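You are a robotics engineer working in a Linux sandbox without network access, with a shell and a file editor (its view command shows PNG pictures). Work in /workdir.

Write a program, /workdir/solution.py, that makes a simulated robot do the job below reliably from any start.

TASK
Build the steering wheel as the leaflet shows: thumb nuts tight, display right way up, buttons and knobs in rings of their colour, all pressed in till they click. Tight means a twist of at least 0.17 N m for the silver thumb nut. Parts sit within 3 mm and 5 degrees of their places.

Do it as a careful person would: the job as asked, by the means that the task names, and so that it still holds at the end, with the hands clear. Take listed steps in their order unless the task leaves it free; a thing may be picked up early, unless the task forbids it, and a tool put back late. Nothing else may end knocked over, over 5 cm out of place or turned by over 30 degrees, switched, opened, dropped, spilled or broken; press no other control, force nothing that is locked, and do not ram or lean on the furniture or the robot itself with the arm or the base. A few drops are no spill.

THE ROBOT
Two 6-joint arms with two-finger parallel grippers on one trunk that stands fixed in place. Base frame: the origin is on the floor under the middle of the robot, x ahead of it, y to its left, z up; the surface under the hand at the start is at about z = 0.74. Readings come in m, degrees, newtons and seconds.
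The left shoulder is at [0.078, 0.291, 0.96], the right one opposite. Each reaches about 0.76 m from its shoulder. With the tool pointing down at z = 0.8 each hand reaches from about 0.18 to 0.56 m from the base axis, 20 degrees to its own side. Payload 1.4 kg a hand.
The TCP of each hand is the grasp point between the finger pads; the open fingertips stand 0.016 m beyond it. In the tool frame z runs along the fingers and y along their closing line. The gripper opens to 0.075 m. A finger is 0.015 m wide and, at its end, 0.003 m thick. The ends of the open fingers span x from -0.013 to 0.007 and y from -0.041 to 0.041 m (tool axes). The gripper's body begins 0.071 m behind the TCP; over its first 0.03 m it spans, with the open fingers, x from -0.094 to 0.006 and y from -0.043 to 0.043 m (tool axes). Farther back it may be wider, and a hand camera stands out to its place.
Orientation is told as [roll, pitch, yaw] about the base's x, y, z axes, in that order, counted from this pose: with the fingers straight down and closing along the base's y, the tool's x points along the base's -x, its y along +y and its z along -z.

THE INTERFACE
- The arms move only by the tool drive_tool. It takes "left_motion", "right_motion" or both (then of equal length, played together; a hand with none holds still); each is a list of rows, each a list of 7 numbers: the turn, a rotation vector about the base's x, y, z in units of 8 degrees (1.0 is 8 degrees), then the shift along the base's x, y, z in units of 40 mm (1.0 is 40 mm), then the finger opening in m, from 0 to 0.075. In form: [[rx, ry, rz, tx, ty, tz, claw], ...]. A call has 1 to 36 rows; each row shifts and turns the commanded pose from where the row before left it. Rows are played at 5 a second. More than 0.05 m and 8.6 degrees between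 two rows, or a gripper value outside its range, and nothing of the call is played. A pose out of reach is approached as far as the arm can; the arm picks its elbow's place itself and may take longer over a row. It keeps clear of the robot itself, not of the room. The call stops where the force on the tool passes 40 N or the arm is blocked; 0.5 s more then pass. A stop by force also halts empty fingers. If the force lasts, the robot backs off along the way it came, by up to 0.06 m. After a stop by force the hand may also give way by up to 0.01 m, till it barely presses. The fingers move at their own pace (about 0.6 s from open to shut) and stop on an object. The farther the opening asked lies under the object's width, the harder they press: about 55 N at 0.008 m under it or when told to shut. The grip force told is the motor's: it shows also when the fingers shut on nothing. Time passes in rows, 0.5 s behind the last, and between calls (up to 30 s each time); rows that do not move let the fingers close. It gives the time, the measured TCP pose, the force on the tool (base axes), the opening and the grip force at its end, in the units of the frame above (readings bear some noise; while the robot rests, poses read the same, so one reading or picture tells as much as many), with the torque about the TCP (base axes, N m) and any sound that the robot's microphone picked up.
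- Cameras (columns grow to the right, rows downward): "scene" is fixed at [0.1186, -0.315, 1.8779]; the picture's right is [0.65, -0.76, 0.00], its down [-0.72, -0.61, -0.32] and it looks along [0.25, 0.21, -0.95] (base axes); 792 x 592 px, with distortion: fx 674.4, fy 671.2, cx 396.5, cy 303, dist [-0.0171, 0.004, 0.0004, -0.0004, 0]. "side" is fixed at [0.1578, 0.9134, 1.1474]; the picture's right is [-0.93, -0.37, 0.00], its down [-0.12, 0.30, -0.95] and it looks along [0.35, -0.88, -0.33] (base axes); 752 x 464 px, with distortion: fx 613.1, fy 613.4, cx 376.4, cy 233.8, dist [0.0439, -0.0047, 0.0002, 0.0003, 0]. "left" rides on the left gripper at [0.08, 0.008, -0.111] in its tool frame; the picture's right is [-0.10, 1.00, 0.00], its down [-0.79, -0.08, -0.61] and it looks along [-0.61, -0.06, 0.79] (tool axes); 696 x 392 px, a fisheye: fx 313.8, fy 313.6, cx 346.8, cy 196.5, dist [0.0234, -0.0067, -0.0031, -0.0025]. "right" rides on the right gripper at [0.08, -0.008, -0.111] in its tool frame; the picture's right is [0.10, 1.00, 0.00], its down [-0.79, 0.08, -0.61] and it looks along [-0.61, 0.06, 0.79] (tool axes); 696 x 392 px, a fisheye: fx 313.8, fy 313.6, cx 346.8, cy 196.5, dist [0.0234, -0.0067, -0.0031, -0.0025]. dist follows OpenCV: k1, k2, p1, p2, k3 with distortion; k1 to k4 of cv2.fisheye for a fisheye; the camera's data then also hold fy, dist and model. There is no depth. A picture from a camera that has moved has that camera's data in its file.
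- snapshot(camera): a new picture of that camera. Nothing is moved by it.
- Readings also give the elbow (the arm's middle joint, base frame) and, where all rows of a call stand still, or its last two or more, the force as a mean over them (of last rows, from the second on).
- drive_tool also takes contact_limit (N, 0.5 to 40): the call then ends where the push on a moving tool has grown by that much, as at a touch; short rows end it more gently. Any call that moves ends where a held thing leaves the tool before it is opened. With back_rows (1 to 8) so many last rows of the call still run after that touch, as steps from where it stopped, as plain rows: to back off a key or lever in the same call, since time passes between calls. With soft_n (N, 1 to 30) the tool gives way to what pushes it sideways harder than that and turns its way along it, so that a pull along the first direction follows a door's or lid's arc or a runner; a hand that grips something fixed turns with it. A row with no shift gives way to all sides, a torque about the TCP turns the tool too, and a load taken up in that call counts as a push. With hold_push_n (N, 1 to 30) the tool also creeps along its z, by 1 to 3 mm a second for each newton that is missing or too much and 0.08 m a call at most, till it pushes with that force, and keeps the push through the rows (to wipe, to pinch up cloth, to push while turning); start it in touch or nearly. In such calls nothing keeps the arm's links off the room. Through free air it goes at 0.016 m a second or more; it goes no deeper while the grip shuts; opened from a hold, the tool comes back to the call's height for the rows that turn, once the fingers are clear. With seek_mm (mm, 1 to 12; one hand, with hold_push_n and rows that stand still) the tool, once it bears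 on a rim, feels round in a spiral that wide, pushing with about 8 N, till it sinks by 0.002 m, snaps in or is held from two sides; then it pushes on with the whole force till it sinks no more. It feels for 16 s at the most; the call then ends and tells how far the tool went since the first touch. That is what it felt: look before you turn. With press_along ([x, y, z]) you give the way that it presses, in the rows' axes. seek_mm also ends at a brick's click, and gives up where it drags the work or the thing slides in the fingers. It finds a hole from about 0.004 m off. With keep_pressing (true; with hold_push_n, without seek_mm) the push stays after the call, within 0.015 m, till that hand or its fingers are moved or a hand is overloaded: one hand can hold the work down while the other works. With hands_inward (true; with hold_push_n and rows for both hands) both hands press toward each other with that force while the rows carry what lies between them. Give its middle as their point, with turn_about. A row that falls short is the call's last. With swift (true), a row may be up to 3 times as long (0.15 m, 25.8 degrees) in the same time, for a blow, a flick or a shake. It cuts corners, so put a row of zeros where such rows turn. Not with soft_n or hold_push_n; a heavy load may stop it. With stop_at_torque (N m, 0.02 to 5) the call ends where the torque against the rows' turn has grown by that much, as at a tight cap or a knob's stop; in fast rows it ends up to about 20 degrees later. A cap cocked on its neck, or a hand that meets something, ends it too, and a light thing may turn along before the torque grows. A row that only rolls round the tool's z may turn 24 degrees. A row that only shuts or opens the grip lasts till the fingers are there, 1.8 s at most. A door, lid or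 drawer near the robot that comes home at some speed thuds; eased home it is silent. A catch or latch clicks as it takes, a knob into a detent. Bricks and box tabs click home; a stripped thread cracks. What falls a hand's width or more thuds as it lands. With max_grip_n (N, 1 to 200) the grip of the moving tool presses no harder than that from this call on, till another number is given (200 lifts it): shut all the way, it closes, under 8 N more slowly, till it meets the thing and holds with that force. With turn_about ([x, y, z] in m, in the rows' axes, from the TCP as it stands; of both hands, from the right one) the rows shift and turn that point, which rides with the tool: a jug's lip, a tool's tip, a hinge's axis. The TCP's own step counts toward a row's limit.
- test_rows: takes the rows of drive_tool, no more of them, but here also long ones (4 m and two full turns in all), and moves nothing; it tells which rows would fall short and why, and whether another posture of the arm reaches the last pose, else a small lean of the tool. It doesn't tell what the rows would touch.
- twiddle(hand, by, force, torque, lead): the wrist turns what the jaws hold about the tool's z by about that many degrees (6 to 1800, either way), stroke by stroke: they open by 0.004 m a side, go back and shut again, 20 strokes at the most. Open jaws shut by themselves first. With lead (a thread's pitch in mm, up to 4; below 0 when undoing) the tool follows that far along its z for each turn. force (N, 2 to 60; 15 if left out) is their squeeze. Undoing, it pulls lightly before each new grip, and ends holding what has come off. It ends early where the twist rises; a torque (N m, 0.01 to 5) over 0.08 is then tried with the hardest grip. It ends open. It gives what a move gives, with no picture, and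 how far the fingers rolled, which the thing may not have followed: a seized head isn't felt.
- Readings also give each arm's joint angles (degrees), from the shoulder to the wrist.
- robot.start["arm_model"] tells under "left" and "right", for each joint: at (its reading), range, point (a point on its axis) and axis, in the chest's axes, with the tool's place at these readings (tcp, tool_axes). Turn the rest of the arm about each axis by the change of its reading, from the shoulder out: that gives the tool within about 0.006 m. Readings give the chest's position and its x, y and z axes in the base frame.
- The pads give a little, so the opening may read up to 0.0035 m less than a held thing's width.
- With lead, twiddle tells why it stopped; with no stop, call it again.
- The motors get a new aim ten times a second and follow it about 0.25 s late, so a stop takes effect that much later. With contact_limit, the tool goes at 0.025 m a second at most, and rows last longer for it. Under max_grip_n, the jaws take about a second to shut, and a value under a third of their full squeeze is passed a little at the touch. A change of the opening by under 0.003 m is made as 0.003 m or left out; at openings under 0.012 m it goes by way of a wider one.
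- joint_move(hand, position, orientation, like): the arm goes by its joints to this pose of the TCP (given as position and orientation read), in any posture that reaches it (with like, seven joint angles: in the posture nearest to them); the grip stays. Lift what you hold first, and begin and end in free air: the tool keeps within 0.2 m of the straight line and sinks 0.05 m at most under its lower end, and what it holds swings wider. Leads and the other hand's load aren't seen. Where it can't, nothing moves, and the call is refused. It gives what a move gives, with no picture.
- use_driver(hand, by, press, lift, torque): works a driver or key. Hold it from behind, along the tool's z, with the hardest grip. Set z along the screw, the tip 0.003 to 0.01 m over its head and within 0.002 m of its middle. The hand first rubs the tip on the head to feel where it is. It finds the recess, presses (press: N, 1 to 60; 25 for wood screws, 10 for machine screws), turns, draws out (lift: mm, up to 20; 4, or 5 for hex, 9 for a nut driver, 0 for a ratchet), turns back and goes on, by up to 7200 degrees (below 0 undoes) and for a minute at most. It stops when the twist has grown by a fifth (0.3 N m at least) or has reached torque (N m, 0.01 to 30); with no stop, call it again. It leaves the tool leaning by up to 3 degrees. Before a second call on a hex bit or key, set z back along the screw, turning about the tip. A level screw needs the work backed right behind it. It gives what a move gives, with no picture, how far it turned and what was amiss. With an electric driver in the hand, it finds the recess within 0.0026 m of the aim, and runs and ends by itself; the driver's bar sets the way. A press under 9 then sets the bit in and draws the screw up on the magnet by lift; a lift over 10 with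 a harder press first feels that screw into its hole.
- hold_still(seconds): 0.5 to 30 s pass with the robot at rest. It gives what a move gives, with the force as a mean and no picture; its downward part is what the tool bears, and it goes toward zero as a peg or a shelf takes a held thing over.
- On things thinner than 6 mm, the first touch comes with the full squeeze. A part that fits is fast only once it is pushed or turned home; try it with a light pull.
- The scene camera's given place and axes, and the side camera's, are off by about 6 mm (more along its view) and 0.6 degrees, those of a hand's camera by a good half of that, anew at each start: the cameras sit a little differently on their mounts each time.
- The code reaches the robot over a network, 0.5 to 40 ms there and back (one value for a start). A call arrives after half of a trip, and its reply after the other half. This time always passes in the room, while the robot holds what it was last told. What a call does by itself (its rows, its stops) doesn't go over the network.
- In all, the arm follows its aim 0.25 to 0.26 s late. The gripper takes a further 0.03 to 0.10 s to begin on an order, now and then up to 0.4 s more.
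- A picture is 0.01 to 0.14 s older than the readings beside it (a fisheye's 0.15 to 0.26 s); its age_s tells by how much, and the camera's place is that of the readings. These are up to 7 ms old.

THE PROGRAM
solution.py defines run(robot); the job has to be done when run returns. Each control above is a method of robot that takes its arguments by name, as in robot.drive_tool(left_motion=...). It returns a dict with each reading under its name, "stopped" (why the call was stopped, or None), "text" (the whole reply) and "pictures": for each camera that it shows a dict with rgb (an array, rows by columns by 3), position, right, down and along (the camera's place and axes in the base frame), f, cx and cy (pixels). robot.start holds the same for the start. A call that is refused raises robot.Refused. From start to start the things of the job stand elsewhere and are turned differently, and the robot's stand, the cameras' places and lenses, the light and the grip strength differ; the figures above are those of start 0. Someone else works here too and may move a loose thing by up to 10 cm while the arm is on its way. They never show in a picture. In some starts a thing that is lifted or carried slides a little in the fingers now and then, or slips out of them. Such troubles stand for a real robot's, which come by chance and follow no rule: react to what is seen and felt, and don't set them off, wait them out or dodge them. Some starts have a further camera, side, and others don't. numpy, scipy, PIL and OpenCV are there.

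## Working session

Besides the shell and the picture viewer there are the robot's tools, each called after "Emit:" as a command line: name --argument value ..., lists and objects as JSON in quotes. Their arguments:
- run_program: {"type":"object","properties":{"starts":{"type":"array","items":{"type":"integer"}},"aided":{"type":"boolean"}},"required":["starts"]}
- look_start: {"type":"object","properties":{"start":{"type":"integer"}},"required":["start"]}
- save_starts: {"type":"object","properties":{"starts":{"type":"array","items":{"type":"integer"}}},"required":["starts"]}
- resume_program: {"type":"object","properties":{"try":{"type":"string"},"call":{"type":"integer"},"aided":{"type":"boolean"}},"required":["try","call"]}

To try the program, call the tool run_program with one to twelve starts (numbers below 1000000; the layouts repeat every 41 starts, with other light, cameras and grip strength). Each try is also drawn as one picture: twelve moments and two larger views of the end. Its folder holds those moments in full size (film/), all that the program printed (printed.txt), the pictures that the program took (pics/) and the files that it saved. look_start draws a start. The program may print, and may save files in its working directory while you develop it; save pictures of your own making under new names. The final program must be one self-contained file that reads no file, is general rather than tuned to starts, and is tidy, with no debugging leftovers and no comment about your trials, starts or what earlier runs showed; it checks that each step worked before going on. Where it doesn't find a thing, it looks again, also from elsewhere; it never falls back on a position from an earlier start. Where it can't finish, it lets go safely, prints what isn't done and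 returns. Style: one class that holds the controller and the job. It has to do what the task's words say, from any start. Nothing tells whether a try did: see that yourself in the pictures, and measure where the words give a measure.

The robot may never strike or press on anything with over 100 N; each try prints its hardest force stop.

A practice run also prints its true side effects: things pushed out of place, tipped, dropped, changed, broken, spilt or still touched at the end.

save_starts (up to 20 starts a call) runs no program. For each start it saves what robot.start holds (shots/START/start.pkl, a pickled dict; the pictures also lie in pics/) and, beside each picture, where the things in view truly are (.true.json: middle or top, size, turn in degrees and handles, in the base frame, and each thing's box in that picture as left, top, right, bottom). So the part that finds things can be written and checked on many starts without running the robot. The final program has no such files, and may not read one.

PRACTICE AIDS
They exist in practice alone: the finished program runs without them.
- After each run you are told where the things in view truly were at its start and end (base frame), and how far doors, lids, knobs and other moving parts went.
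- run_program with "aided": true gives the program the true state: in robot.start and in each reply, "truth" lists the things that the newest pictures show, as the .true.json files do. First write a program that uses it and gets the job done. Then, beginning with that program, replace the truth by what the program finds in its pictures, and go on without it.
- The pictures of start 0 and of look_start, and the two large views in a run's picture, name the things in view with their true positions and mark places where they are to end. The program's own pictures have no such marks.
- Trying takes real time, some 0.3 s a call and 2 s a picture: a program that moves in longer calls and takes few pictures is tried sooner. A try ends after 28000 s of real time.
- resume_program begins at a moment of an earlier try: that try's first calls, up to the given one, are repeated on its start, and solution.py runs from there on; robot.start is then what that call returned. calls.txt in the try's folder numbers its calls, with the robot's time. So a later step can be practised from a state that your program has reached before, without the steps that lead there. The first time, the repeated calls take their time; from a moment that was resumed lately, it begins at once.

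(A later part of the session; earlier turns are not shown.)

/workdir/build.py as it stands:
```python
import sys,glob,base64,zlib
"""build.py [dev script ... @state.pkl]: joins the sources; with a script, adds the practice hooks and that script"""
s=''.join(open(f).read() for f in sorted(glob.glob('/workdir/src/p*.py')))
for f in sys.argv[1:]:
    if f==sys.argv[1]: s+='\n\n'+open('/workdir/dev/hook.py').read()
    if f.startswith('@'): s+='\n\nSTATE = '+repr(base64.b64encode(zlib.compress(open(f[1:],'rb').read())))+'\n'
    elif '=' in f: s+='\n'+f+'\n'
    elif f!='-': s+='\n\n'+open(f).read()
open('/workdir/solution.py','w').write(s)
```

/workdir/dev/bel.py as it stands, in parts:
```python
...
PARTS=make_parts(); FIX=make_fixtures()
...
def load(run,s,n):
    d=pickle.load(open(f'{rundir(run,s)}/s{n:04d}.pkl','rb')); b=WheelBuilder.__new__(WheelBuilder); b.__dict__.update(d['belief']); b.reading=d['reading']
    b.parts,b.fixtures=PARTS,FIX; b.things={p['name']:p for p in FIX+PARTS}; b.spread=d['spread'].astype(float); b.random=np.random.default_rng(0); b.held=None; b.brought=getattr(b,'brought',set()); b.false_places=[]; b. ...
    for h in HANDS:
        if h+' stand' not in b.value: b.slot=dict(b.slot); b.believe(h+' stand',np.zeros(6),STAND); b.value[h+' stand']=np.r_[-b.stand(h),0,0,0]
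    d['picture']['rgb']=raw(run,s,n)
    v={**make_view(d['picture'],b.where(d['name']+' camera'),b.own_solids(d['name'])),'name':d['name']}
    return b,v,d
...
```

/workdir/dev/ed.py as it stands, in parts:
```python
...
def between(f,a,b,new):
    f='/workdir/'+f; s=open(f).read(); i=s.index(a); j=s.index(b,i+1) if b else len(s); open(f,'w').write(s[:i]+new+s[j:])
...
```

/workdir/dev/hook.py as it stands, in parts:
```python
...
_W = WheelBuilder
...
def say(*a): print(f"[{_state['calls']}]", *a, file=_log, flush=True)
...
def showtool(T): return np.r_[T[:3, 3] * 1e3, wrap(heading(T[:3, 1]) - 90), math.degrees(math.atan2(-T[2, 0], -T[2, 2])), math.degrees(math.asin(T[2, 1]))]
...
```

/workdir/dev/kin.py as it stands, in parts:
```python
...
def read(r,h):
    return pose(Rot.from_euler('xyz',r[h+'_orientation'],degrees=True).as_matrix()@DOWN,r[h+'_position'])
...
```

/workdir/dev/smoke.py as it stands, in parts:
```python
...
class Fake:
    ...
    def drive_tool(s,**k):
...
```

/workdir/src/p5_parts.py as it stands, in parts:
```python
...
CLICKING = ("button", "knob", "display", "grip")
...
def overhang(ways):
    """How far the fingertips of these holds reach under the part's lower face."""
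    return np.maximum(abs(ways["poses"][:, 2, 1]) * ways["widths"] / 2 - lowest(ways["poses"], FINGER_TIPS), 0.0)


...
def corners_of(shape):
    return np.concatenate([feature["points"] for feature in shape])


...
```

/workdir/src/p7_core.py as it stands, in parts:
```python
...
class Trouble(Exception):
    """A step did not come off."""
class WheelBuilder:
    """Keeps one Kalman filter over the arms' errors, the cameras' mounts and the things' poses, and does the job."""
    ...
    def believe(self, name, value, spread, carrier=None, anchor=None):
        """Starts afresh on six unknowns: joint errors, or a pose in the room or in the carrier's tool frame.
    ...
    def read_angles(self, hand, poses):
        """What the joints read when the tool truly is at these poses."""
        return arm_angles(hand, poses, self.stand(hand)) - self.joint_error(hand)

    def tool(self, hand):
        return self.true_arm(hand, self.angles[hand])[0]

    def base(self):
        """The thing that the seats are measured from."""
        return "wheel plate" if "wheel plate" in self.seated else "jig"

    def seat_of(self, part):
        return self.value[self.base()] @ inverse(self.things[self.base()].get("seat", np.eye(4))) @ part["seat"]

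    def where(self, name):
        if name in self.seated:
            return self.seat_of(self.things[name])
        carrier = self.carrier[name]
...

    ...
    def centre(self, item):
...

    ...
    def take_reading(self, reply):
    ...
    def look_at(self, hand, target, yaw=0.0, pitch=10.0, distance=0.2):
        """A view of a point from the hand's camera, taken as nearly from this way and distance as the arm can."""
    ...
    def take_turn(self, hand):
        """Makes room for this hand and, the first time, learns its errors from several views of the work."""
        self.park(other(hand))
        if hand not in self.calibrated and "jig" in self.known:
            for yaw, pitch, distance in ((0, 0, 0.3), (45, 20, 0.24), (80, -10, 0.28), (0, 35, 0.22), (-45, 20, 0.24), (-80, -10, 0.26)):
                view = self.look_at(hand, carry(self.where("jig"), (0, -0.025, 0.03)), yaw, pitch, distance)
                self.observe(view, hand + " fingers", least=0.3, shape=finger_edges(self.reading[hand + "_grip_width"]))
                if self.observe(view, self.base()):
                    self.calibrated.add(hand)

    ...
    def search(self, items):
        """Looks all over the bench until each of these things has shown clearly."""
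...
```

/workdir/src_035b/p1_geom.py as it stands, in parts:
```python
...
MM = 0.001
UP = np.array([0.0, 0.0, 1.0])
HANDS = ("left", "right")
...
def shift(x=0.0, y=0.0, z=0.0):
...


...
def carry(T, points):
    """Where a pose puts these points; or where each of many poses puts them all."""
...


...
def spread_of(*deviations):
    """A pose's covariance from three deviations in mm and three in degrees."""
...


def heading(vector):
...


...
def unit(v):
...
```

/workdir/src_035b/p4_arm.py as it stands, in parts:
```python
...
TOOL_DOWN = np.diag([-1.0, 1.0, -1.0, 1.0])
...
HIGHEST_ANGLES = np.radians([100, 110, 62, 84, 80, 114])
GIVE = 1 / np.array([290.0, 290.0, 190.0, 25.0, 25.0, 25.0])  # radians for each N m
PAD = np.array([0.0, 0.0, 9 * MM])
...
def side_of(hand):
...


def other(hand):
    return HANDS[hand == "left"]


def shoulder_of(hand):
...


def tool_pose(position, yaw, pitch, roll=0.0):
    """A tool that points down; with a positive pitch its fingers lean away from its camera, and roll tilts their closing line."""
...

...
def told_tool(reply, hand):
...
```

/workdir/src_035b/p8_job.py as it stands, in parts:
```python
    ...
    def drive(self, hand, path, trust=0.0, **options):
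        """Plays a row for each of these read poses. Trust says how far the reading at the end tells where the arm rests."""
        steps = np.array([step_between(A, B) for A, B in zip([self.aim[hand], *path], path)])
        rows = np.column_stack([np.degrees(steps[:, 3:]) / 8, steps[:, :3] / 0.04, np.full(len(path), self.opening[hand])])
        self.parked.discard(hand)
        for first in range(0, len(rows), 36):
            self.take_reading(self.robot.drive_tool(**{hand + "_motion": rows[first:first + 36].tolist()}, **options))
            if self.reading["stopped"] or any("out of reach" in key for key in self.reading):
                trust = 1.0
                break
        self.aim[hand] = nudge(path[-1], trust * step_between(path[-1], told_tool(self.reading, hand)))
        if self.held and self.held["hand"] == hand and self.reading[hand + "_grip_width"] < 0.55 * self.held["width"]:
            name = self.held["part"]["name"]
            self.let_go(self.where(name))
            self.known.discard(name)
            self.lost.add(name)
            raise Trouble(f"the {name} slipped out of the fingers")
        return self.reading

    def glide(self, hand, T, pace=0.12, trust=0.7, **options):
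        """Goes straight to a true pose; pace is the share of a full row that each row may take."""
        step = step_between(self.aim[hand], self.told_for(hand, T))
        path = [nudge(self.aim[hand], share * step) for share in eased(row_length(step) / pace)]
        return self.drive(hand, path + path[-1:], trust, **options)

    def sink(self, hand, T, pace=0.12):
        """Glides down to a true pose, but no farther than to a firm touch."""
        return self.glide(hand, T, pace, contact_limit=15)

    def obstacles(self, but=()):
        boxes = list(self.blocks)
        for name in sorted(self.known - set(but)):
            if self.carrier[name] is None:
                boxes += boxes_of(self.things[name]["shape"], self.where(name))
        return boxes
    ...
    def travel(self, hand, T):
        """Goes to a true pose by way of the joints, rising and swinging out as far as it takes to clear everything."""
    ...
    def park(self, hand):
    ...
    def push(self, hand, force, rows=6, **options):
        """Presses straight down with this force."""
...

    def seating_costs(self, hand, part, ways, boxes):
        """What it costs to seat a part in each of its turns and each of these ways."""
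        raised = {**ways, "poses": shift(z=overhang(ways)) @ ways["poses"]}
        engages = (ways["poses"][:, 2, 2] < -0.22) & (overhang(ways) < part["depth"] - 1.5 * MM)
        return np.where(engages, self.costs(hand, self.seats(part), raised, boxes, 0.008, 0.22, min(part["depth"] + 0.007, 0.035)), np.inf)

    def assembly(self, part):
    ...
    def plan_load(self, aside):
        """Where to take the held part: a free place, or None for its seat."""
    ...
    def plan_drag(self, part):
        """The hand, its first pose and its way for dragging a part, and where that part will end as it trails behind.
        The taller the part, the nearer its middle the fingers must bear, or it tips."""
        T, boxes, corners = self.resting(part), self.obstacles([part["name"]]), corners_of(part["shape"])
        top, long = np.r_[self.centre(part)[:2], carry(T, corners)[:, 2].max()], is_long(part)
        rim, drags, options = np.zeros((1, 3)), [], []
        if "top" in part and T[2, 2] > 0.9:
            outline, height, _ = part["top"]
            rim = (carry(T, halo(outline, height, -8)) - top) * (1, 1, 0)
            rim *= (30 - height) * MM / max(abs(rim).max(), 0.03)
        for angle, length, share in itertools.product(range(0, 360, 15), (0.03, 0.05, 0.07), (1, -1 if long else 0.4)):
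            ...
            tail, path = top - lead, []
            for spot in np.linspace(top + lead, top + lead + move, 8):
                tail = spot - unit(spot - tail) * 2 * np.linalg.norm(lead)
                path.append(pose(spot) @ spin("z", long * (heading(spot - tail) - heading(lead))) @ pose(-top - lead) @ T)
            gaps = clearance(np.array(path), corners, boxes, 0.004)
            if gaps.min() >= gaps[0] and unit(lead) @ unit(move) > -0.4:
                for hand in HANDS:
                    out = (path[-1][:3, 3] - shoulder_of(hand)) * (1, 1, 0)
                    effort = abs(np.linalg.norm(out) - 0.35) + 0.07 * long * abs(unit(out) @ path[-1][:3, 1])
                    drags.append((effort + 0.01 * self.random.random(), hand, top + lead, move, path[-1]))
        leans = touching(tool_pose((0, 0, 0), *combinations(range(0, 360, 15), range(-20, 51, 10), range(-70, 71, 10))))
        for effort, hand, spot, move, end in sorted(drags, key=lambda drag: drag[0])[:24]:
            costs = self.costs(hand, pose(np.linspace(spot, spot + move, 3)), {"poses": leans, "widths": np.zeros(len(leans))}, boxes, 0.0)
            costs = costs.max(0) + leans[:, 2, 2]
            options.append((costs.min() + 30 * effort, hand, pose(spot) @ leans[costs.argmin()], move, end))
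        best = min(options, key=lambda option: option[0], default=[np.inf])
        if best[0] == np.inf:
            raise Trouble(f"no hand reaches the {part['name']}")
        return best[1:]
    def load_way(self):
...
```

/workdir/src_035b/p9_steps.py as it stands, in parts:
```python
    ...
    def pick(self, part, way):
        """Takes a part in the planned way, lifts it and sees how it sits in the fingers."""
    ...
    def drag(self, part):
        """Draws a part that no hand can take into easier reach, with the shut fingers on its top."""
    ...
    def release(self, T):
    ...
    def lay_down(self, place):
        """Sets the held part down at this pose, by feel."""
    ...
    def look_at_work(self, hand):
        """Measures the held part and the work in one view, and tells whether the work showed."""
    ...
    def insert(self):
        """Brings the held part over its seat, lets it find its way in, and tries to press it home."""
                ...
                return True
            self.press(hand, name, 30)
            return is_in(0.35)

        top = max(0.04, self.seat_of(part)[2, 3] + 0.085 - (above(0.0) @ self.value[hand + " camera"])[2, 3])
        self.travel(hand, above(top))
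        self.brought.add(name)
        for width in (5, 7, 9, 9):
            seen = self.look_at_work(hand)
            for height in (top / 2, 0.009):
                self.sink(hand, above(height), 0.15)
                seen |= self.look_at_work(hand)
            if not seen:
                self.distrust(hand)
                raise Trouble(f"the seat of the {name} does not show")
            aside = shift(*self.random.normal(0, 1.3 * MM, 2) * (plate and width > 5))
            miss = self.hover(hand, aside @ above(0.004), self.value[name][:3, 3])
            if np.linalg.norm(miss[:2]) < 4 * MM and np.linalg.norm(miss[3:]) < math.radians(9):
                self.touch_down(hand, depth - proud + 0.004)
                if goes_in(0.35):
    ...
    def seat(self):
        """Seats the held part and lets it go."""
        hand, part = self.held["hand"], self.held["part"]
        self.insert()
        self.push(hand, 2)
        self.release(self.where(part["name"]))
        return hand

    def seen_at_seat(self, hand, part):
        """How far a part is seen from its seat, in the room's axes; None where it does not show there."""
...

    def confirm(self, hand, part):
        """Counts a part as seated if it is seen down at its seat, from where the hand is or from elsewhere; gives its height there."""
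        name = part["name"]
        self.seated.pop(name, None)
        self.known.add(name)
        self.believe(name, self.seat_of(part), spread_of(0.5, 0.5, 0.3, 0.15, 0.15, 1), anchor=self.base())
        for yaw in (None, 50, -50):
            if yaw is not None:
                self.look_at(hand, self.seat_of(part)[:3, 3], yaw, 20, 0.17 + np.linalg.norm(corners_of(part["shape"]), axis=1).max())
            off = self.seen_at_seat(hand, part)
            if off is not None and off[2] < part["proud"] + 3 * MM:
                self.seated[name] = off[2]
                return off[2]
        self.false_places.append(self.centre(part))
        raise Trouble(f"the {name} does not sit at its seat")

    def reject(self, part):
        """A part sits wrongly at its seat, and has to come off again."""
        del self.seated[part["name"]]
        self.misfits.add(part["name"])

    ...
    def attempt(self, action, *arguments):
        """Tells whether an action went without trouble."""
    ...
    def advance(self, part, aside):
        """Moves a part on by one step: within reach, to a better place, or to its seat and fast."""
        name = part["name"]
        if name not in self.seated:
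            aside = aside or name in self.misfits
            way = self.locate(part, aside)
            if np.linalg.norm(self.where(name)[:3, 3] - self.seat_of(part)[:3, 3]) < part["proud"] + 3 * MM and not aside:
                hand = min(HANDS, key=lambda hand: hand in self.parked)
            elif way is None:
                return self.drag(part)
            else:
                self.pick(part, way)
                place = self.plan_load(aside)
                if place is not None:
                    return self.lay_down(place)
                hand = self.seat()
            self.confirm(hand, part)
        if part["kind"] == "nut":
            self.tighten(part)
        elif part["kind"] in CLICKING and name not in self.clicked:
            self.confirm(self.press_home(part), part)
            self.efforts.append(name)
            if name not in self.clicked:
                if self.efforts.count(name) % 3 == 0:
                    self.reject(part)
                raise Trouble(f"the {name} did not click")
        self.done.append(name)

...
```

```bash
cd /workdir && python - <<'E'
import sys; sys.path.insert(0,'dev'); from ed import *
sub(P8,'''            raise Trouble(f"the {name} slipped out of the fingers")
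        return self.reading
''','''            raise Trouble(f"the {name} slipped out of the fingers")
        if self.reading[hand + "_joint angles"][3] < STRAIGHT_ELBOW:
            self.bend_elbow(hand)
            raise Trouble("the elbow was pushed straight")
        return self.reading

    def bend_elbow(self, hand):
        """Lifts a stretched arm off the work and bends it by way of its joints, for rows cannot take it through that posture."""
        self.take_reading(self.robot.drive_tool(**{hand + "_motion": [[0, 0, 0, 0, 0, 0.3, self.opening[hand]]] * 5}))
        T = told_tool(self.reading, hand)
        position = T[:3, 3] - 0.06 * unit((T[:3, 3] - shoulder_of(hand)) * (1, 1, 0)) + 0.02 * UP
        orientation = Rotation.from_matrix((T @ TOOL_DOWN)[:3, :3]).as_euler("xyz", degrees=True)
        try:
            self.take_reading(self.robot.joint_move(hand=hand, position=position.tolist(), orientation=orientation.tolist(),
                                                    like=list(self.robot.start[hand + "_joint angles"])))
        finally:
            self.aim[hand] = told_tool(self.reading, hand)
''')
sub(P4,'''GIVE = 1 /''','''STRAIGHT_ELBOW = 20  # as read, in degrees
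GIVE = 1 /''')
sub(P8,'''    def seating_costs(self, hand, part, ways, boxes):
        """What it costs to seat a part in each of its turns and each of these ways."""
        raised = {**ways, "poses": shift(z=overhang(ways)) @ ways["poses"]}
        engages = (ways["poses"][:, 2, 2] < -0.22) & (overhang(ways) < part["depth"] - 1.5 * MM)
        return np.where(engages, self.costs(hand, self.seats(part), raised, boxes, 0.008, 0.22, min(part["depth"] + 0.007, 0.035)), np.inf)
''','''    def seating_costs(self, hand, part, ways, boxes, least=0.22):
        """What it costs to seat a part in each of its turns and each of these ways; a nearly stretched arm presses badly."""
        seats, raised = self.seats(part), {**ways, "poses": shift(z=overhang(ways)) @ ways["poses"]}
        engages = (ways["poses"][:, 2, 2] < -0.22) & (overhang(ways) < part["depth"] - 1.5 * MM)
        costs = self.costs(hand, seats, raised, boxes, 0.008, least, min(part["depth"] + 0.007, 0.035))
        elbows = np.degrees(self.read_angles(hand, seats[:, None] @ ways["poses"])[..., 2])
        return np.where(engages, costs + 0.2 * np.clip((-36 - elbows) / 10, 0, 1), np.inf)
''')
sub(P8,'''                    effort = abs(np.linalg.norm(out) - 0.35) + 0.07 * long * abs(unit(out) @ path[-1][:3, 1])
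''','''                    effort = abs(np.linalg.norm(out) - 0.35) + 0.07 * long * abs(unit(out) @ path[-1][:3, 1])
                    effort -= 0.3 * (part["kind"] == "plate") * abs(unit(move) @ T[:3, 2])
''')
sub(P8,'''        The taller the part, the nearer its middle the fingers must bear, or it tips."""''','''        The taller the part, the nearer its middle the fingers must bear, or it tips; a plate on its edge is meant to."""''')
sub(P9,'''            seen = self.look_at_work(hand)
            for height''','''            seen = self.look_at_work(hand)
            if self.seating_costs(hand, part, self.load_way(), self.obstacles(), -0.4).min() == np.inf:
                raise Trouble(f"the {name} has turned in the fingers")
            for height''')
sub(P7,'''            for yaw, pitch, distance in ((0, 0, 0.3), (45, 20, 0.24), (80, -10, 0.28), (0, 35, 0.22), (-45, 20, 0.24), (-80, -10, 0.26)):
                view = self.look_at(hand, carry(self.where("jig"), (0, -0.025, 0.03)), yaw, pitch, distance)
''','''            middle = (0, -0.025, 0.03) if self.base() == "jig" else (0, 0, 0.085)
            for yaw, pitch, distance in ((0, 0, 0.3), (45, 20, 0.24), (80, -10, 0.28), (0, 35, 0.22), (-45, 20, 0.24), (-80, -10, 0.26)):
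                view = self.look_at(hand, carry(self.where("jig"), middle), yaw, pitch, distance)
''')
between(P9,'    def confirm(self','    def reject(','''    def confirm(self, hand, part, views=1):
        """Counts a part as seated if so many views show it down at its seat, from where the hand is or from elsewhere.
        Gives its height there."""
        name = part["name"]
        self.seated.pop(name, None)
        self.known.add(name)
        self.believe(name, self.seat_of(part), spread_of(0.5, 0.5, 0.3, 0.15, 0.15, 1), anchor=self.base())
        for yaw in (None, 50, -50):
            if yaw is not None:
                self.look_at(hand, self.seat_of(part)[:3, 3], yaw, 20, 0.17 + np.linalg.norm(corners_of(part["shape"]), axis=1).max())
            off = self.seen_at_seat(hand, part)
            views -= off is not None and off[2] < part["proud"] + 3 * MM
            if not views:
                self.seated[name] = off[2]
                return off[2]
        self.false_places.append(self.centre(part))
        raise Trouble(f"the {name} does not sit at its seat")

''')
sub(P9,'''                hand = min(HANDS, key=lambda hand: hand in self.parked)
            elif way is None:
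                return self.drag(part)
            else:
                self.pick(part, way)
                place = self.plan_load(aside)
                if place is not None:
                    return self.lay_down(place)
                hand = self.seat()
            self.confirm(hand, part)
''','''                self.confirm(min(HANDS, key=lambda hand: hand in self.parked), part)
            elif way is None:
                return self.drag(part)
            else:
                self.pick(part, way)
                place = self.plan_load(aside)
                if place is not None:
                    return self.lay_down(place)
                self.seat()
''')
sub(P9,'''        """Seats the held part and lets it go."""
        hand, part = self.held["hand"], self.held["part"]
        self.insert()
        self.push(hand, 2)
        self.release(self.where(part["name"]))
        return hand
''','''        """Seats the held part and lets it go; one that is still to be pressed has to show at its seat from two sides."""
        hand, part = self.held["hand"], self.held["part"]
        self.insert()
        self.push(hand, 2)
        self.release(self.where(part["name"]))
        self.confirm(hand, part, 1 + (part["kind"] in CLICKING and part["name"] not in self.clicked))
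''')
E
grep -n " e[0-9]* " runs/035_start*/log.txt | grep -o " e[0-9]* " | tr -d ' e' | sort -n | uniq -c | head -30
```

```text
     44 1
     93 2
     62 3
     31 4
      9 5
      1 6
      1 8
      1 9
      1 11
      1 15
      1 31
      5 32
      3 33
      4 34
      3 35
     15 36
      9 37
     13 38
      6 39
     20 40
     21 41
     40 42
     41 43
     53 44
     56 45
     91 46
    142 47
    205 48
    169 49
    274 50
```

```bash
cd /workdir && ls runs | sed 's/_start.*//' | sort | uniq -c | tail -8; cat > dev/ins7.py <<'E'
import re,glob,sys,numpy as np
rows=[]
for run in sys.argv[1:]:
  for f in sorted(glob.glob(f'/workdir/runs/{run}_start*/log.txt')):
    cur=None; last=None
    for l in open(f):
        m=re.match(r'\[(\d+)\] ==== (.*?) (aside)? ?t\d+',l)
        if m: cur=dict(name=m[2],h=[],seeks=0,tr=0,f=f); continue
        if cur is None: continue
        m=re.search(r' d [lr] n\d+ t\d+ \[(.*?)\] e(\d+)',l)
        if m: last=(int(m[2]),[int(x) for x in m[1].split()])
        if "'hold_push_n': 3" in l and cur.get('look') and 'e' not in cur: cur['e'],cur['p']=last[0],last[1][4]; cur['roll']=last[1][5]; rows.append(cur)
        if 'look_at_work' in l: cur['look']=1
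        if 'height_over_seat' in l: cur['h'].append(float(l.split()[-1]))
        if 'seek_mm' in l: cur['seeks']+=1
        if 'TROUBLE' in l and 'check' not in l: cur['tr']=1
R=[r for r in rows if re.search('button|knob',r['name'])]
print(len(R))
for p0,p1 in ((-30,10),(10,20),(20,30),(30,45),(45,90)):
    for e0,e1 in ((0,46),(46,50),(50,56),(56,200)):
        S=[r for r in R if p0<=r['p']<p1 and e0<=r['e']<e1]
        if S: print(f'pitch {p0}-{p1} e {e0}-{e1} n{len(S)} seek {sum(r["seeks"]>0 for r in S)} multi {sum(r["seeks"]>1 or len(r["h"])>3 for r in S)} trouble {sum(r["tr"] for r in S)}')
for k in ('display','grip'):
  for r in rows:
    if k in r['name'] and (r['seeks'] or r['tr'] or k=='display'): print(k,r['f'].split('/')[-2],'e',r['e'],'p',r['p'],'roll',r['roll'],'seeks',r['seeks'],'tr',r['tr'])
E
python dev/ins7.py 034 035 033
```

```text
      3 030
     12 031
     12 032
     12 033
     12 034
     12 035
108
pitch -30-10 e 0-46 n1 seek 1 multi 1 trouble 1
pitch -30-10 e 46-50 n1 seek 1 multi 1 trouble 1
pitch -30-10 e 50-56 n1 seek 1 multi 0 trouble 1
pitch -30-10 e 56-200 n10 seek 4 multi 1 trouble 0
pitch 10-20 e 46-50 n2 seek 0 multi 0 trouble 0
pitch 10-20 e 50-56 n2 seek 1 multi 0 trouble 0
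pitch 10-20 e 56-200 n6 seek 2 multi 0 trouble 0
pitch 20-30 e 0-46 n1 seek 1 multi 0 trouble 1
pitch 20-30 e 50-56 n1 seek 1 multi 0 trouble 0
pitch 20-30 e 56-200 n3 seek 1 multi 0 trouble 0
pitch 30-45 e 0-46 n1 seek 0 multi 0 trouble 0
pitch 30-45 e 50-56 n4 seek 2 multi 0 trouble 0
pitch 30-45 e 56-200 n2 seek 0 multi 0 trouble 0
pitch 45-90 e 46-50 n1 seek 0 multi 0 trouble 0
pitch 45-90 e 50-56 n2 seek 2 multi 1 trouble 1
pitch 45-90 e 56-200 n69 seek 15 multi 2 trouble 2
display 034_start62 e 51 p 12 roll 1 seeks 1 tr 0
display 034_start63 e 46 p 31 roll -7 seeks 1 tr 0
display 034_start64 e 44 p 43 roll -2 seeks 1 tr 0
display 034_start69 e 49 p 28 roll 0 seeks 2 tr 0
display 034_start70 e 44 p -18 roll -2 seeks 0 tr 0
display 034_start72 e 45 p 53 roll 8 seeks 1 tr 0
display 034_start74 e 51 p 28 roll 0 seeks 0 tr 0
display 034_start75 e 53 p 37 roll 8 seeks 0 tr 0
display 034_start76 e 41 p 49 roll -19 seeks 1 tr 0
display 034_start77 e 57 p 44 roll 2 seeks 1 tr 0
display 034_start78 e 62 p 12 roll -1 seeks 0 tr 0
display 035_start82 e 58 p 25 roll -8 seeks 0 tr 0
display 035_start83 e 74 p -12 roll -1 seeks 1 tr 0
display 035_start84 e 47 p 50 roll 16 seeks 0 tr 0
display 035_start85 e 73 p 48 roll 1 seeks 1 tr 0
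display 035_start87 e 50 p 24 roll -8 seeks 0 tr 0
display 035_start88 e 51 p 30 roll -7 seeks 1 tr 0
display 035_start89 e 45 p 24 roll -10 seeks 1 tr 0
display 035_start90 e 50 p 1 roll 0 seeks 0 tr 0
display 035_start91 e 57 p 48 roll -8 seeks 0 tr 0
display 035_start93 e 42 p 37 roll -19 seeks 2 tr 1
grip 034_start64 e 55 p 6 roll -1 seeks 2 tr 0
grip 034_start66 e 116 p 57 roll -8 seeks 2 tr 1
grip 034_start70 e 59 p 14 roll 0 seeks 1 tr 0
grip 034_start74 e 50 p 16 roll 0 seeks 2 tr 1
grip 034_start75 e 58 p 7 roll -1 seeks 1 tr 0
grip 035_start84 e 52 p 23 roll 1 seeks 1 tr 0
grip 035_start84 e 52 p 24 roll 0 seeks 1 tr 0
grip 035_start85 e 108 p 19 roll -1 seeks 1 tr 0
grip 035_start87 e 108 p 31 roll 0 seeks 1 tr 0
grip 035_start88 e 76 p 11 roll 0 seeks 3 tr 0
grip 035_start88 e 61 p 2 roll -1 seeks 2 tr 0
grip 035_start89 e 69 p 37 roll -1 seeks 1 tr 0
grip 035_start89 e 70 p 12 roll 0 seeks 1 tr 0
grip 035_start90 e 86 p -1 roll 1 seeks 1 tr 0
grip 035_start91 e 52 p 27 roll 1 seeks 1 tr 0
grip 035_start91 e 61 p 7 roll -1 seeks 1 tr 0
grip 035_start93 e 49 p 36 roll 1 seeks 1 tr 0
grip 035_start93 e 94 p 39 roll -1 seeks 1 tr 0
```

```bash
cd /workdir/dev && cat > turned.py <<'E'
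from bel import *
import re
out=[]
for d in sorted(glob.glob('/workdir/runs/035_start*')):
    L=open(d+'/log.txt').read().split('\n'); name=None; width=None
    for i,l in enumerate(L):
        m=re.match(r'\[(\d+)\] ==== (.*?) (aside)? ?t\d+',l)
        if m: name=m[2]
        m=re.match(r'\[(\d+)\]   look_at_work',l)
        if m and 'height_over' not in L[i+1]:
            n=int(m[1]); fs=[k for k in range(n+1,n+6) if os.path.exists(f'{d}/s{k:04d}.pkl')]
            if not fs: continue
            D=pickle.load(open(f'{d}/s{fs[0]:04d}.pkl','rb')); b=WheelBuilder.__new__(WheelBuilder); b.__dict__.update(D['belief']); b.things={p['name']:p for p in FIX+PARTS}
            h=b.carrier[name]
            if h is None: continue
            b.held=dict(hand=h,part=b.things[name],width=D['reading'][h+'_grip_width'])
            r=[b.seating_costs(h,b.things[name],b.load_way(),b.obstacles(),x).min()<np.inf for x in (.22,0,-.4,-1)]
            out.append(r)
            if not r[1]: print(d[-7:],n,name,r,'pitch %.0f'%np.degrees(np.arccos(-b.load_way()['poses'][0,2,2])),'overhang %.1f'%(overhang(b.load_way())[0]*1e3))
print(len(out),np.mean(out,0))
E
python turned.py
```

```text
start84 894 green button [np.False_, np.False_, np.False_, np.False_] pitch 92 overhang 0.0
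start84 896 green button [np.False_, np.False_, np.False_, np.False_] pitch 93 overhang 0.0
start84 898 green button [np.False_, np.False_, np.False_, np.False_] pitch 93 overhang 0.0
start89 663 orange button [np.False_, np.False_, np.False_, np.False_] pitch 94 overhang 0.0
start89 665 orange button [np.False_, np.False_, np.False_, np.False_] pitch 94 overhang 0.0
start89 673 orange button [np.False_, np.False_, np.False_, np.False_] pitch 96 overhang 0.0
start89 675 orange button [np.False_, np.False_, np.False_, np.False_] pitch 96 overhang 0.0
start89 677 orange button [np.False_, np.False_, np.False_, np.False_] pitch 98 overhang 0.0
574 [0.98606272 0.98606272 0.98606272 0.98606272]
```

```bash
cd /workdir && cat > dev/probe/elbow.py <<'E'
def _build(b):
    for hand in HANDS:
        b.park(other(hand))
        out = unit(np.array([1, -0.3 * side_of(hand), 0]))
        for r in np.arange(0.3, 0.7, 0.005):
            T = tool_pose(shoulder_of(hand) * (1, 1, 0) + r * out + 0.92 * UP, heading(out), 5)
            if math.degrees(b.read_angles(hand, T)[2]) + 90 < 35: break
        b.travel(hand, T)
        b.glide(hand, T)
        for ex in (0.004, 0.008, 0.012, 0.016):
            A = list(b.reading[hand + '_joint angles']); told = told_tool(b.reading, hand)
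            like = list(A); like[3] = 0; like[1] = A[1] + 0; 
            try:
                r = b.robot.joint_move(hand=hand, position=(told[:3, 3] + ex * out).tolist(), orientation=b.reading[hand + '_orientation'], like=like)
                b.take_reading(r); say('JM', ex, r[hand + '_joint angles'], r['text'][:200]); b.aim[hand] = told_tool(r, hand)
            except b.robot.Refused as e: say('REFUSED', ex, e)
            if b.reading[hand + '_joint angles'][3] < 14: break
        if b.reading[hand + '_joint angles'][3] > 20:
            try: b.bend_elbow(hand)
            except b.robot.Refused as e: say('REFUSED', e)
        say('ok?', b.attempt(b.rise, hand, 0.005), b.reading[hand + '_joint angles'], showtool(b.tool(hand)))
        say('ok?', b.attempt(b.withdraw, hand), b.reading[hand + '_joint angles'])
_W.build = _build
E
python build.py dev/probe/elbow.py PICS=False
```

```text
(no output)
```

Emit:
run_program --starts '[92]' --aided true

```text
start 92: the program ran to its end; ended at 35 s after 23 calls; force stops 2, the hardest at 40 N; side effects: none; picture: runs/036_start92/film.png
truly, at the start (base frame, m): shift paddle bar middle [0.329, 0.342, 0.764], turned -105.0 degrees; wheel spacer middle [0.3, -0.243, 0.747], turned 16.0 degrees; steering wheel plate middle [0.57, 0.303, 0.764], turned -66.0 degrees; clamp plate middle [0.402, -0.201, 0.744], turned -158.0 degrees; silver thumb nut middle [0.389, 0.038, 0.746], turned 140.0 degrees; silver thumb nut middle [0.435, -0.035, 0.746], turned -23.0 degrees; silver thumb nut middle [0.387, -0.036, 0.746], turned 3.0 degrees; red push button middle [0.282, -0.019, 0.749], turned 85.0 degrees; yellow push button middle [0.386, 0.183, 0.749], turned -45.0 degrees; white push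 button middle [0.302, -0.171, 0.749], turned 127.0 degrees; green push button middle [0.338, 0.077, 0.758], turned -90.0 degrees; orange push button middle [0.338, -0.115, 0.758], turned -90.0 degrees; blue push button middle [0.294, 0.064, 0.749], turned 80.0 degrees; purple rotary knob middle [0.513, -0.336, 0.755], turned -83.0 degrees; gold rotary knob middle [0.382, -0.47, 0.751], turned 75.0 degrees; dash display middle [0.583, -0.359, 0.756], turned -83.0 degrees
truly, at the end (base frame, m): shift paddle bar middle [0.329, 0.342, 0.764], turned -105.0 degrees; wheel spacer middle [0.3, -0.243, 0.747], turned 16.0 degrees; steering wheel plate middle [0.57, 0.303, 0.764], turned -66.0 degrees; clamp plate middle [0.402, -0.201, 0.744], turned -158.0 degrees; silver thumb nut middle [0.389, 0.038, 0.746], turned 140.0 degrees; silver thumb nut middle [0.435, -0.035, 0.746], turned -23.0 degrees; silver thumb nut middle [0.387, -0.036, 0.746], turned 3.0 degrees; red push button middle [0.282, -0.019, 0.749], turned 85.0 degrees; yellow push button middle [0.386, 0.183, 0.749], turned -45.0 degrees; white push button middle [0.302, -0.171, 0.749], turned 127.0 degrees; green push button middle [0.338, 0.077, 0.758], turned -90.0 degrees; orange push button middle [0.338, -0.115, 0.758], turned -90.0 degrees; blue push button middle [0.294, 0.064, 0.749], turned 80.0 degrees; purple rotary knob middle [0.513, -0.336, 0.755], turned -83.0 degrees; gold rotary knob middle [0.382, -0.47, 0.751], turned 75.0 degrees; dash display middle [0.583, -0.359, 0.756], turned -83.0 degrees
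Not done: paddle bar, spacer, wheel plate, clamp plate, thumb nut 1, thumb nut 2, thumb nut 3, white button, blue button, yellow button, orange button, red button, green button, purple knob, gold knob, display, left grip, right grip.
```

```bash
cd /workdir && cut -c1-330 runs/036_start92/log.txt
```

```text
[1]     d r n13 t3 [ 168 -559  971  -69    8   -1] e101  F [ 1.2 -0.9  0.1] tz -0.03 w75.0 g0   
[2]     d l n9 t6 [517 161 920 -16   8   0] e33  F [-1.8  1.3  0.2] tz 0.04 w75.0 g0   
[3]     d l n4 t7 [515 163 920 -16   7   0] e33  F [-0.4  0.1 -0.4] tz -0.01 w75.0 g0   
[4] JM 0.004 [16.8, 59.5, 0.0, 27.6, 81.1, 89.6, 0.5] time: 7.8
left_position: [0.5334, 0.1561, 0.9222]
left_orientation: [-0.5, -11.7, -16.3]
left_contact_force: [-2.2, 1.7, -0.6]
left_torque: [-0.04, -0.17, 0.04]
left_grip_width: 0.075
left_gripper_for
[5] REFUSED 0.008 it found no way there; nothing moved
[6] REFUSED 0.012 it found no way there; nothing moved
[7] REFUSED 0.016 it found no way there; nothing moved
[8]     d l n5 t9 [544 153 931 -16  14   0] e25  F [-1.6  1.3 -1.4] tz 0.01 w75.0 g0   {'left hand out of reach, ': 'row 2 (row 2: joint 4 at its end (1 is at the shoulder); short by 0.014 m and 0.0 degrees)'}
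[10]     d l n3 t11 [490 171 957 -16  15   0] e61  F [ 1.  -0.5 -0.4] tz 0.02 w75.0 g0   
[10] ok? True [16.7, 35.9, 0.0, 61.3, 67.3, 89.7, 0.5] [489.5 170.9 956.8 -16.2  14.9  -0.5]
[11]     d l n6 t13 [491 171 998 -16  16   0] e49  F [-1.8  0.3 -0.9] tz 0.0 w75.0 g0   
[11] ok? True [16.7, 37.9, 0.0, 48.6, 77.3, 89.7, 0.5]
[12]     d l n19 t17 [170 560 968  69   7   0] e101  F [1.  1.4 0.7] tz 0.01 w75.0 g0   
[13]     d r n21 t22 [ 542 -155  922   16   14    1] e32  F [-3.4 -1.3 -0.5] tz -0.03 w75.0 g0   
[14]     d r n7 t24 [ 528 -158  915   16   10    0] e34  F [ 2.8  0.5 -0.8] tz -0.02 w75.0 g0   
[15] JM 0.004 [16.8, 59.0, 0.0, 29.6, 75.4, 89.7, 0.7] time: 24.6
left_position: [0.1667, 0.5623, 0.9699]
left_orientation: [0.0, -8.0, 69.4]
left_contact_force: [0.1, 1.0, 0.2]
left_torque: [-0.01, 0.02, -0.02]
left_grip_width: 0.075
left_gripper_force: 
[16] JM 0.008 [16.8, 64.5, 0.0, 28.3, 71.5, 89.7, 0.8] time: 25.9
left_position: [0.1666, 0.5623, 0.9697]
left_orientation: [0.0, -8.0, 69.3]
left_contact_force: [0.3, 0.0, 0.8]
left_torque: [0.02, 0.01, -0.03]
left_grip_width: 0.075
left_gripper_force: 0
[17] REFUSED 0.012 it found no way there; nothing moved
[18] REFUSED 0.016 it found no way there; nothing moved
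[19]     d r n5 t27 [ 563 -148  871   16   14    0] e29  F [ 0.8  1.3 -0.3] tz -0.02 w75.0 g0  row 1: the force on the tool passed its limit at 40 N (the readings are from after the stop) {'right hand out of reach,': "row 1 (row 1: the arm can't take that pose from this posture; short by 0.004 m and 0.0 degrees)"}
[21]     d r n3 t29 [ 504 -166  895   16   14    0] e66  F [ 2.4  0.6 -0.3] tz -0.02 w75.0 g0   
[21] ok? True [16.7, 41.7, 0.0, 65.6, 58.6, 89.7, 0.8] [ 504.5 -165.8  895.2   16.    13.5    0.5]
[22]     d r n6 t31 [ 508 -165  936   16   15    0] e57  F [-1.9 -1.  -1.9] tz 0.0 w75.0 g0   
[22] ok? True [16.7, 41.2, 0.0, 57.4, 66.1, 89.7, 0.8]
[23]     d r n20 t35 [ 168 -561  971  -70    8    0] e101  F [ 1.  -1.6  0.2] tz 0.01 w75.0 g0   
[23] END t35
```

```bash
cd /workdir && grep -n "seek_mm" runs/035_start92/log.txt | tail -1 | cut -c1-20; dev/L 035 92 755 790 260 | grep " d [lr] \|TROUBLE" | head -30
```

```text
1029:[765]     d r n
[757] d r n5 t1652 [598 -91 841 16 23 0] e41 {'contact_limit': 15} F [2.3 0.2 1.] tz 0.06 w16.3 g52 
[760] d r n7 t1656 [599 -90 831 16 23 0] e43 {'contact_limit': 15} F [3.2 0.9 0.] tz 0.01 w16.3 g52 
[761] d r n9 t1658 [599 -90 829 16 23 -1] e44 {'hold_push_n': 3} F [0.5 0.5 2.9] tz 0.02 w16.3 g53 
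[762] d r n6 t1660 [600 -90 829 16 24 -1] e44 {'hold_push_n': 3} F [-2.7 -0.6 4.1] tz 0.02 w16.3 g52 
[765] d r n2 t1674 [610 -87 810 16 21 0] e15 {'hold_push_n': 8, 'seek_mm': 5} F [-3.3 -1. 10.] tz -0.04 w16.6 g52 row 2: it sank and bears again, or is held from two sides {'went since the first tou': [-0.002, -0.0012, -0.0121]}
[768] d r n3 t1679 [612 -87 820 16 22 0] e11 F [0.1 0.5 0.4] tz -0.01 w16.4 g52 row 3: the arm was blocked 
[769] d r n4 t1680 [592 -95 787 16 15 -1] e9 F [-0.3 -1.2 -1.2] tz 0.0 w16.4 g52 
[772] d r n6 t1684 [627 -81 820 16 25 0] e8 {'hold_push_n': 2} F [0.4 0.6 15.8] tz -0.02 w16.4 g52 {'right hand out of reach,': "row 2 (row 2: the arm can't take that pose from this posture; short by 0.0 m and 0.0 degrees)"}
[773] d r n10 t1686 [597 -93 837 16 19 0] e1 F [1.5 -0.1 -0.4] tz -0.01 w16.4 g52 
[776] d r n5 t1691 [591 -94 842 16 18 0] e1 {'contact_limit': 15} F [0.5 0.3 -0.9] tz 0.04 w16.4 g52 
[779] d r n6 t1696 [592 -93 842 16 19 -1] e1 {'contact_limit': 15} F [0.1 -0.2 -1.2] tz 0.04 w16.4 g52 
[781] TROUBLE in insert the seat of the green button does not show
[782] d r n6 t1701 [596 -92 876 16 22 0] e1 F [-0.5 0.4 -0.4] tz 0.02 w16.4 g52 
[782] TROUBLE in plan_load the green button is held askew
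[783] d r n15 t1708 [378 109 897 77 14 5] e1 F [0.9 1.1 1.2] tz -0.03 w16.4 g52 row 15: the arm was blocked 
[783] TROUBLE in travel the arm was stopped on its way
[784] d r n6 t1709 [378 107 906 77 14 5] e5 F [-1.4 -1.5 -1.] tz 0.01 w16.4 g52 {'right hand out of reach,': 'row 2 (row 2: joint 3, 4 at its end (1 is at the shoulder); short by 0.007 m and 1.0 degrees)'}
[784] TROUBLE in plan_load the green button is held askew
[785] d r n7 t1712 [382 112 912 77 16 4] e4 F [1.3 0.8 1.7] tz -0.01 w16.4 g52 {'right hand out of reach,': 'row 1 (row 1: joint 3, 4 at its end (1 is at the shoulder); short by 0.008 m and 2.0 degrees)'}
[788] d r n32 t1714 [382 112 909 77 16 4] e2 {'contact_limit': 15} F [1.4 2. 0.9] tz -0.04 w16.4 g52 {'right hand out of reach,': 'row 2 (row 2: joint 3, 4 at its end (1 is at the shoulder); short by 0.006 m and 1.0 degrees)'}
[789] d r n8 t1716 [380 108 901 77 14 5] e2 {'hold_push_n': 3} F [0.5 0.4 0.5] tz 0.0 w16.4 g52 {'right hand out of reach,': 'row 4 (row 4: joint 3, 4 at its end (1 is at the shoulder); short by 0.0 m and 0.0 degrees)'}
[790] d r n6 t1717 [380 109 901 77 14 5] e3 {'hold_push_n': 3} F [-1.4 -1.4 -2.2] tz -0.02 w16.4 g52 {'right hand out of reach,': 'row 2 (row 2: joint 3, 4 at its end (1 is at the shoulder); short by 0.0 m and 0.0 degrees)'}
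[790] TROUBLE in lay_down something is in the way under the green button
```

```bash
cd /workdir && python - <<'E'
import sys; sys.path.insert(0,'dev'); from ed import *
between(P8,'    def bend_elbow(','    def glide(','''    def bend_elbow(self, hand):
        """Lifts a stretched arm and bends it by way of its joints, for rows cannot take it through that posture."""
        T = told_tool(self.reading, hand)
        position = T[:3, 3] - 0.06 * unit((T[:3, 3] - shoulder_of(hand)) * (1, 1, 0)) + 0.06 * UP
        orientation = Rotation.from_matrix((T @ TOOL_DOWN)[:3, :3]).as_euler("xyz", degrees=True)
        self.take_reading(self.robot.joint_move(hand=hand, position=position.tolist(), orientation=orientation.tolist(),
                                                like=list(self.robot.start[hand + "_joint angles"])))
        self.aim[hand] = told_tool(self.reading, hand)

''')
E
cat > dev/probe/elbow.py <<'E'
def _build(b):
    for hand, extra in zip(HANDS, (0, 1)):
        b.park(other(hand))
        out = unit(np.array([1, -0.3 * side_of(hand), 0]))
        for r in np.arange(0.3, 0.7, 0.005):
            T = tool_pose(shoulder_of(hand) * (1, 1, 0) + r * out + 0.90 * UP, heading(out), 20)
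            if math.degrees(b.read_angles(hand, T)[2]) + 90 < 40: break
        b.travel(hand, T)
        b.glide(hand, T)
        for k in range(6):
            r = b.robot.drive_tool(**{hand + '_motion': [[0, 0, 0, 0, 0, 0, 0.075]] * 5}, hold_push_n=8, press_along=out.tolist())
            b.take_reading(r); b.aim[hand] = told_tool(r, hand)
            if r[hand + '_joint angles'][3] < (10 if extra else 18): break
        say('ok?', b.attempt(b.rise, hand, 0.003), b.reading[hand + '_joint angles'], showtool(b.tool(hand)))
        say('ok?', b.attempt(b.withdraw, hand), b.reading[hand + '_joint angles'], showtool(b.tool(hand)))
_W.build = _build
E
python build.py dev/probe/elbow.py PICS=False
```

```text
(no output)
```

Emit:
run_program --starts '[92]' --aided true

```text
start 92: the program ran to its end; ended at 38 s after 18 calls; force stops 4, the hardest at 40 N; side effects: none; picture: runs/037_start92/film.png
truly, at the start (base frame, m): shift paddle bar middle [0.329, 0.342, 0.764], turned -105.0 degrees; wheel spacer middle [0.3, -0.243, 0.747], turned 16.0 degrees; steering wheel plate middle [0.57, 0.303, 0.764], turned -66.0 degrees; clamp plate middle [0.402, -0.201, 0.744], turned -158.0 degrees; silver thumb nut middle [0.389, 0.038, 0.746], turned 140.0 degrees; silver thumb nut middle [0.435, -0.035, 0.746], turned -23.0 degrees; silver thumb nut middle [0.387, -0.036, 0.746], turned 3.0 degrees; red push button middle [0.282, -0.019, 0.749], turned 85.0 degrees; yellow push button middle [0.386, 0.183, 0.749], turned -45.0 degrees; white push button middle [0.302, -0.171, 0.749], turned 127.0 degrees; green push button middle [0.338, 0.077, 0.758], turned -90.0 degrees; orange push button middle [0.338, -0.115, 0.758], turned -90.0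 degrees; blue push button middle [0.294, 0.064, 0.749], turned 80.0 degrees; purple rotary knob middle [0.513, -0.336, 0.755], turned -83.0 degrees; gold rotary knob middle [0.382, -0.47, 0.751], turned 75.0 degrees; dash display middle [0.583, -0.359, 0.756], turned -83.0 degrees
truly, at the end (base frame, m): shift paddle bar middle [0.329, 0.342, 0.764], turned -105.0 degrees; wheel spacer middle [0.3, -0.243, 0.747], turned 16.0 degrees; steering wheel plate middle [0.57, 0.303, 0.764], turned -66.0 degrees; clamp plate middle [0.402, -0.201, 0.744], turned -158.0 degrees; silver thumb nut middle [0.389, 0.038, 0.746], turned 140.0 degrees; silver thumb nut middle [0.435, -0.035, 0.746], turned -23.0 degrees; silver thumb nut middle [0.387, -0.036, 0.746], turned 3.0 degrees; red push button middle [0.282, -0.019, 0.749], turned 85.0 degrees; yellow push button middle [0.386, 0.183, 0.749], turned -45.0 degrees; white push button middle [0.302, -0.171, 0.749], turned 127.0 degrees; green push button middle [0.338, 0.077, 0.758], turned -90.0 degrees; orange push button middle [0.338, -0.115, 0.758], turned -90.0 degrees; blue push button middle [0.294, 0.064, 0.749], turned 80.0 degrees; purple rotary knob middle [0.513, -0.336, 0.755], turned -83.0 degrees; gold rotary knob middle [0.382, -0.47, 0.751], turned 75.0 degrees; dash display middle [0.583, -0.359, 0.756], turned -83.0 degrees
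Not done: paddle bar, spacer, wheel plate, clamp plate, thumb nut 1, thumb nut 2, thumb nut 3, white button, blue button, yellow button, orange button, red button, green button, purple knob, gold knob, display, left grip, right grip.
```

```bash
cd /workdir && cut -c1-300 runs/037_start92/log.txt; cat runs/037_start92/printed.txt
```

```text
[1]     d r n13 t3 [ 168 -559  971  -70    8   -1] e101  F [ 1.1 -0.9  0.1] tz -0.03 w75.0 g0   
[2]     d l n11 t6 [571 146 901 -16  20   0] e38  F [-2.4  1.4 -0.1] tz 0.04 w75.0 g0   
[3]     d l n3 t7 [573 146 902 -16  20   0] e37  F [-2.1  0.6 -0.4] tz -0.01 w75.0 g0   
[4]     d l n5 t9 [587 142 901 -16  21   0] e18 {'hold_push_n': 8} F [-1.5  0.8  0.1] tz 0.05 w75.0 g0   {'left hand out of reach, ': "row 5 (row 5: the arm can't take that pose from this posture; short by 0.0 m and 0.0 degrees)"}
[5]     d l n3 t10 [582 143 900 -17  21   0] e30  F [ 2.7 -0.8  0.9] tz -0.03 w75.0 g0   
[5] ok? True [16.7, 61.1, 0.0, 30.1, 67.5, 89.8, 0.2] [582.2 143.2 900.1 -16.6  20.7  -0.3]
[6]     d l n6 t12 [587 143 941 -17  26   0] e30  F [ 2.4 -0.3 -1.2] tz 0.01 w75.0 g0   
[6] ok? True [16.7, 56.5, 0.0, 30.2, 67.0, 89.8, 0.0] [586.7 142.6 941.4 -16.8  25.6  -0.2]
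[7]     d l n23 t17 [169 562 972  69   8   0] e101  F [1.1 1.5 1.1] tz 0.0 w75.0 g0   
[8]     d r n22 t22 [ 575 -145  902   16   21    1] e37  F [0.7 0.3 1.2] tz -0.01 w75.0 g0   
[9]     d r n3 t23 [ 569 -147  895   16   19    1] e39  F [ 2.6  0.8 -0.5] tz -0.01 w75.0 g0   
[10]     d r n5 t24 [ 582 -143  881   16   18    0] e22 {'hold_push_n': 8} F [-5.9 -1.8 -1.5] tz -0.03 w75.0 g0   {'right hand out of reach,': "row 5 (row 5: the arm can't take that pose from this posture; short by 0.0 m and 0.0 degrees)"}
[11]     d r n5 t25 [ 582 -143  864   16   17    1] e26 {'hold_push_n': 8} F [-27.   -8.7  -8.7] tz 0.01 w75.0 g0  row 1: the force on the tool passed its limit at 40 N (the readings are from after the stop) 
[12]     d r n5 t26 [ 567 -147  844   16   13    0] e28 {'hold_push_n': 8} F [-20.7  -6.   -5.8] tz 0.01 w75.0 g0  row 1: the force on the tool passed its limit at 40 N (the readings are from after the stop) 
[13]     d r n5 t27 [ 580 -143  859   16   17    1] e30 {'hold_push_n': 8} F [-5.3 -1.6 -1.4] tz -0.07 w75.0 g0   
[14]     d r n5 t29 [ 558 -149  820   16    9    0] e28 {'hold_push_n': 8} F [-9.9 -2.9 -1.5] tz 0.0 w75.0 g0  row 3: the force on the tool passed its limit at 40 N (the readings are from after the stop) {'right hand out of reach,': "row 2 (row 2: the arm can't take that pose from this posture; shor
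[15]     d r n5 t30 [ 549 -152  793   16    6    0] e28 {'hold_push_n': 8} F [-6.  -1.9 -1.1] tz 0.0 w75.0 g0  row 4: the force on the tool passed its limit at 40 N (the readings are from after the stop) {'right hand out of reach,': "row 3 (row 3: the arm can't take that pose from this posture; shor
[16]     d r n3 t32 [ 551 -151  802   16    8    0] e36  F [ 3.3  2.1 -0.4] tz 0.0 w75.0 g0   
[16] ok? True [16.8, 69.0, 0.0, 36.3, 65.9, 89.6, 0.6] [ 550.8 -151.   801.8   16.3    8.2    0.5]
[17]     d r n6 t33 [ 557 -151  846   16   11    1] e32  F [0.8 0.1 0.3] tz 0.01 w75.0 g0   
[17] ok? True [16.7, 66.0, 0.0, 32.0, 70.4, 89.6, 0.6] [ 556.9 -150.7  846.3   16.2   11.     0.6]
[18]     d r n22 t38 [ 167 -561  971  -70    8    0] e101  F [ 0.9 -1.2  0.5] tz -0.01 w75.0 g0   
[18] END t38
Not done: paddle bar, spacer, wheel plate, clamp plate, thumb nut 1, thumb nut 2, thumb nut 3, white button, blue button, yellow button, orange button, red button, green button, purple knob, gold knob, display, left grip, right grip.
```

```bash
cd /workdir && cat > dev/probe/elbow.py <<'E'
def _build(b):
    for hand, z, e, f in (('left', .90, 40, 8), ('left', .88, 40, 20), ('left', .86, 44, 14), ('right', .86, 44, 20)):
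        b.park(other(hand))
        out = unit(np.array([1, -0.3 * side_of(hand), 0]))
        for r in np.arange(0.3, 0.7, 0.005):
            T = tool_pose(shoulder_of(hand) * (1, 1, 0) + r * out + z * UP, heading(out), 20)
            if math.degrees(b.read_angles(hand, T)[2]) + 90 < e: break
        b.travel(hand, T)
        b.glide(hand, T)
        r = b.robot.drive_tool(**{hand + '_motion': [[0, 0, 0, 0, 0, 0, 0.075]] * 6}, hold_push_n=f, press_along=out.tolist())
        b.take_reading(r); b.aim[hand] = told_tool(r, hand)
        say('ok?', b.attempt(b.bend_elbow, hand), b.reading[hand + '_joint angles'], showtool(b.tool(hand)), b.reading['stopped'])
        say('ok?', b.attempt(b.withdraw, hand), b.reading[hand + '_joint angles'], showtool(b.tool(hand)))
_W.build = _build
E
python build.py dev/probe/elbow.py PICS=False
```

```text
(no output)
```

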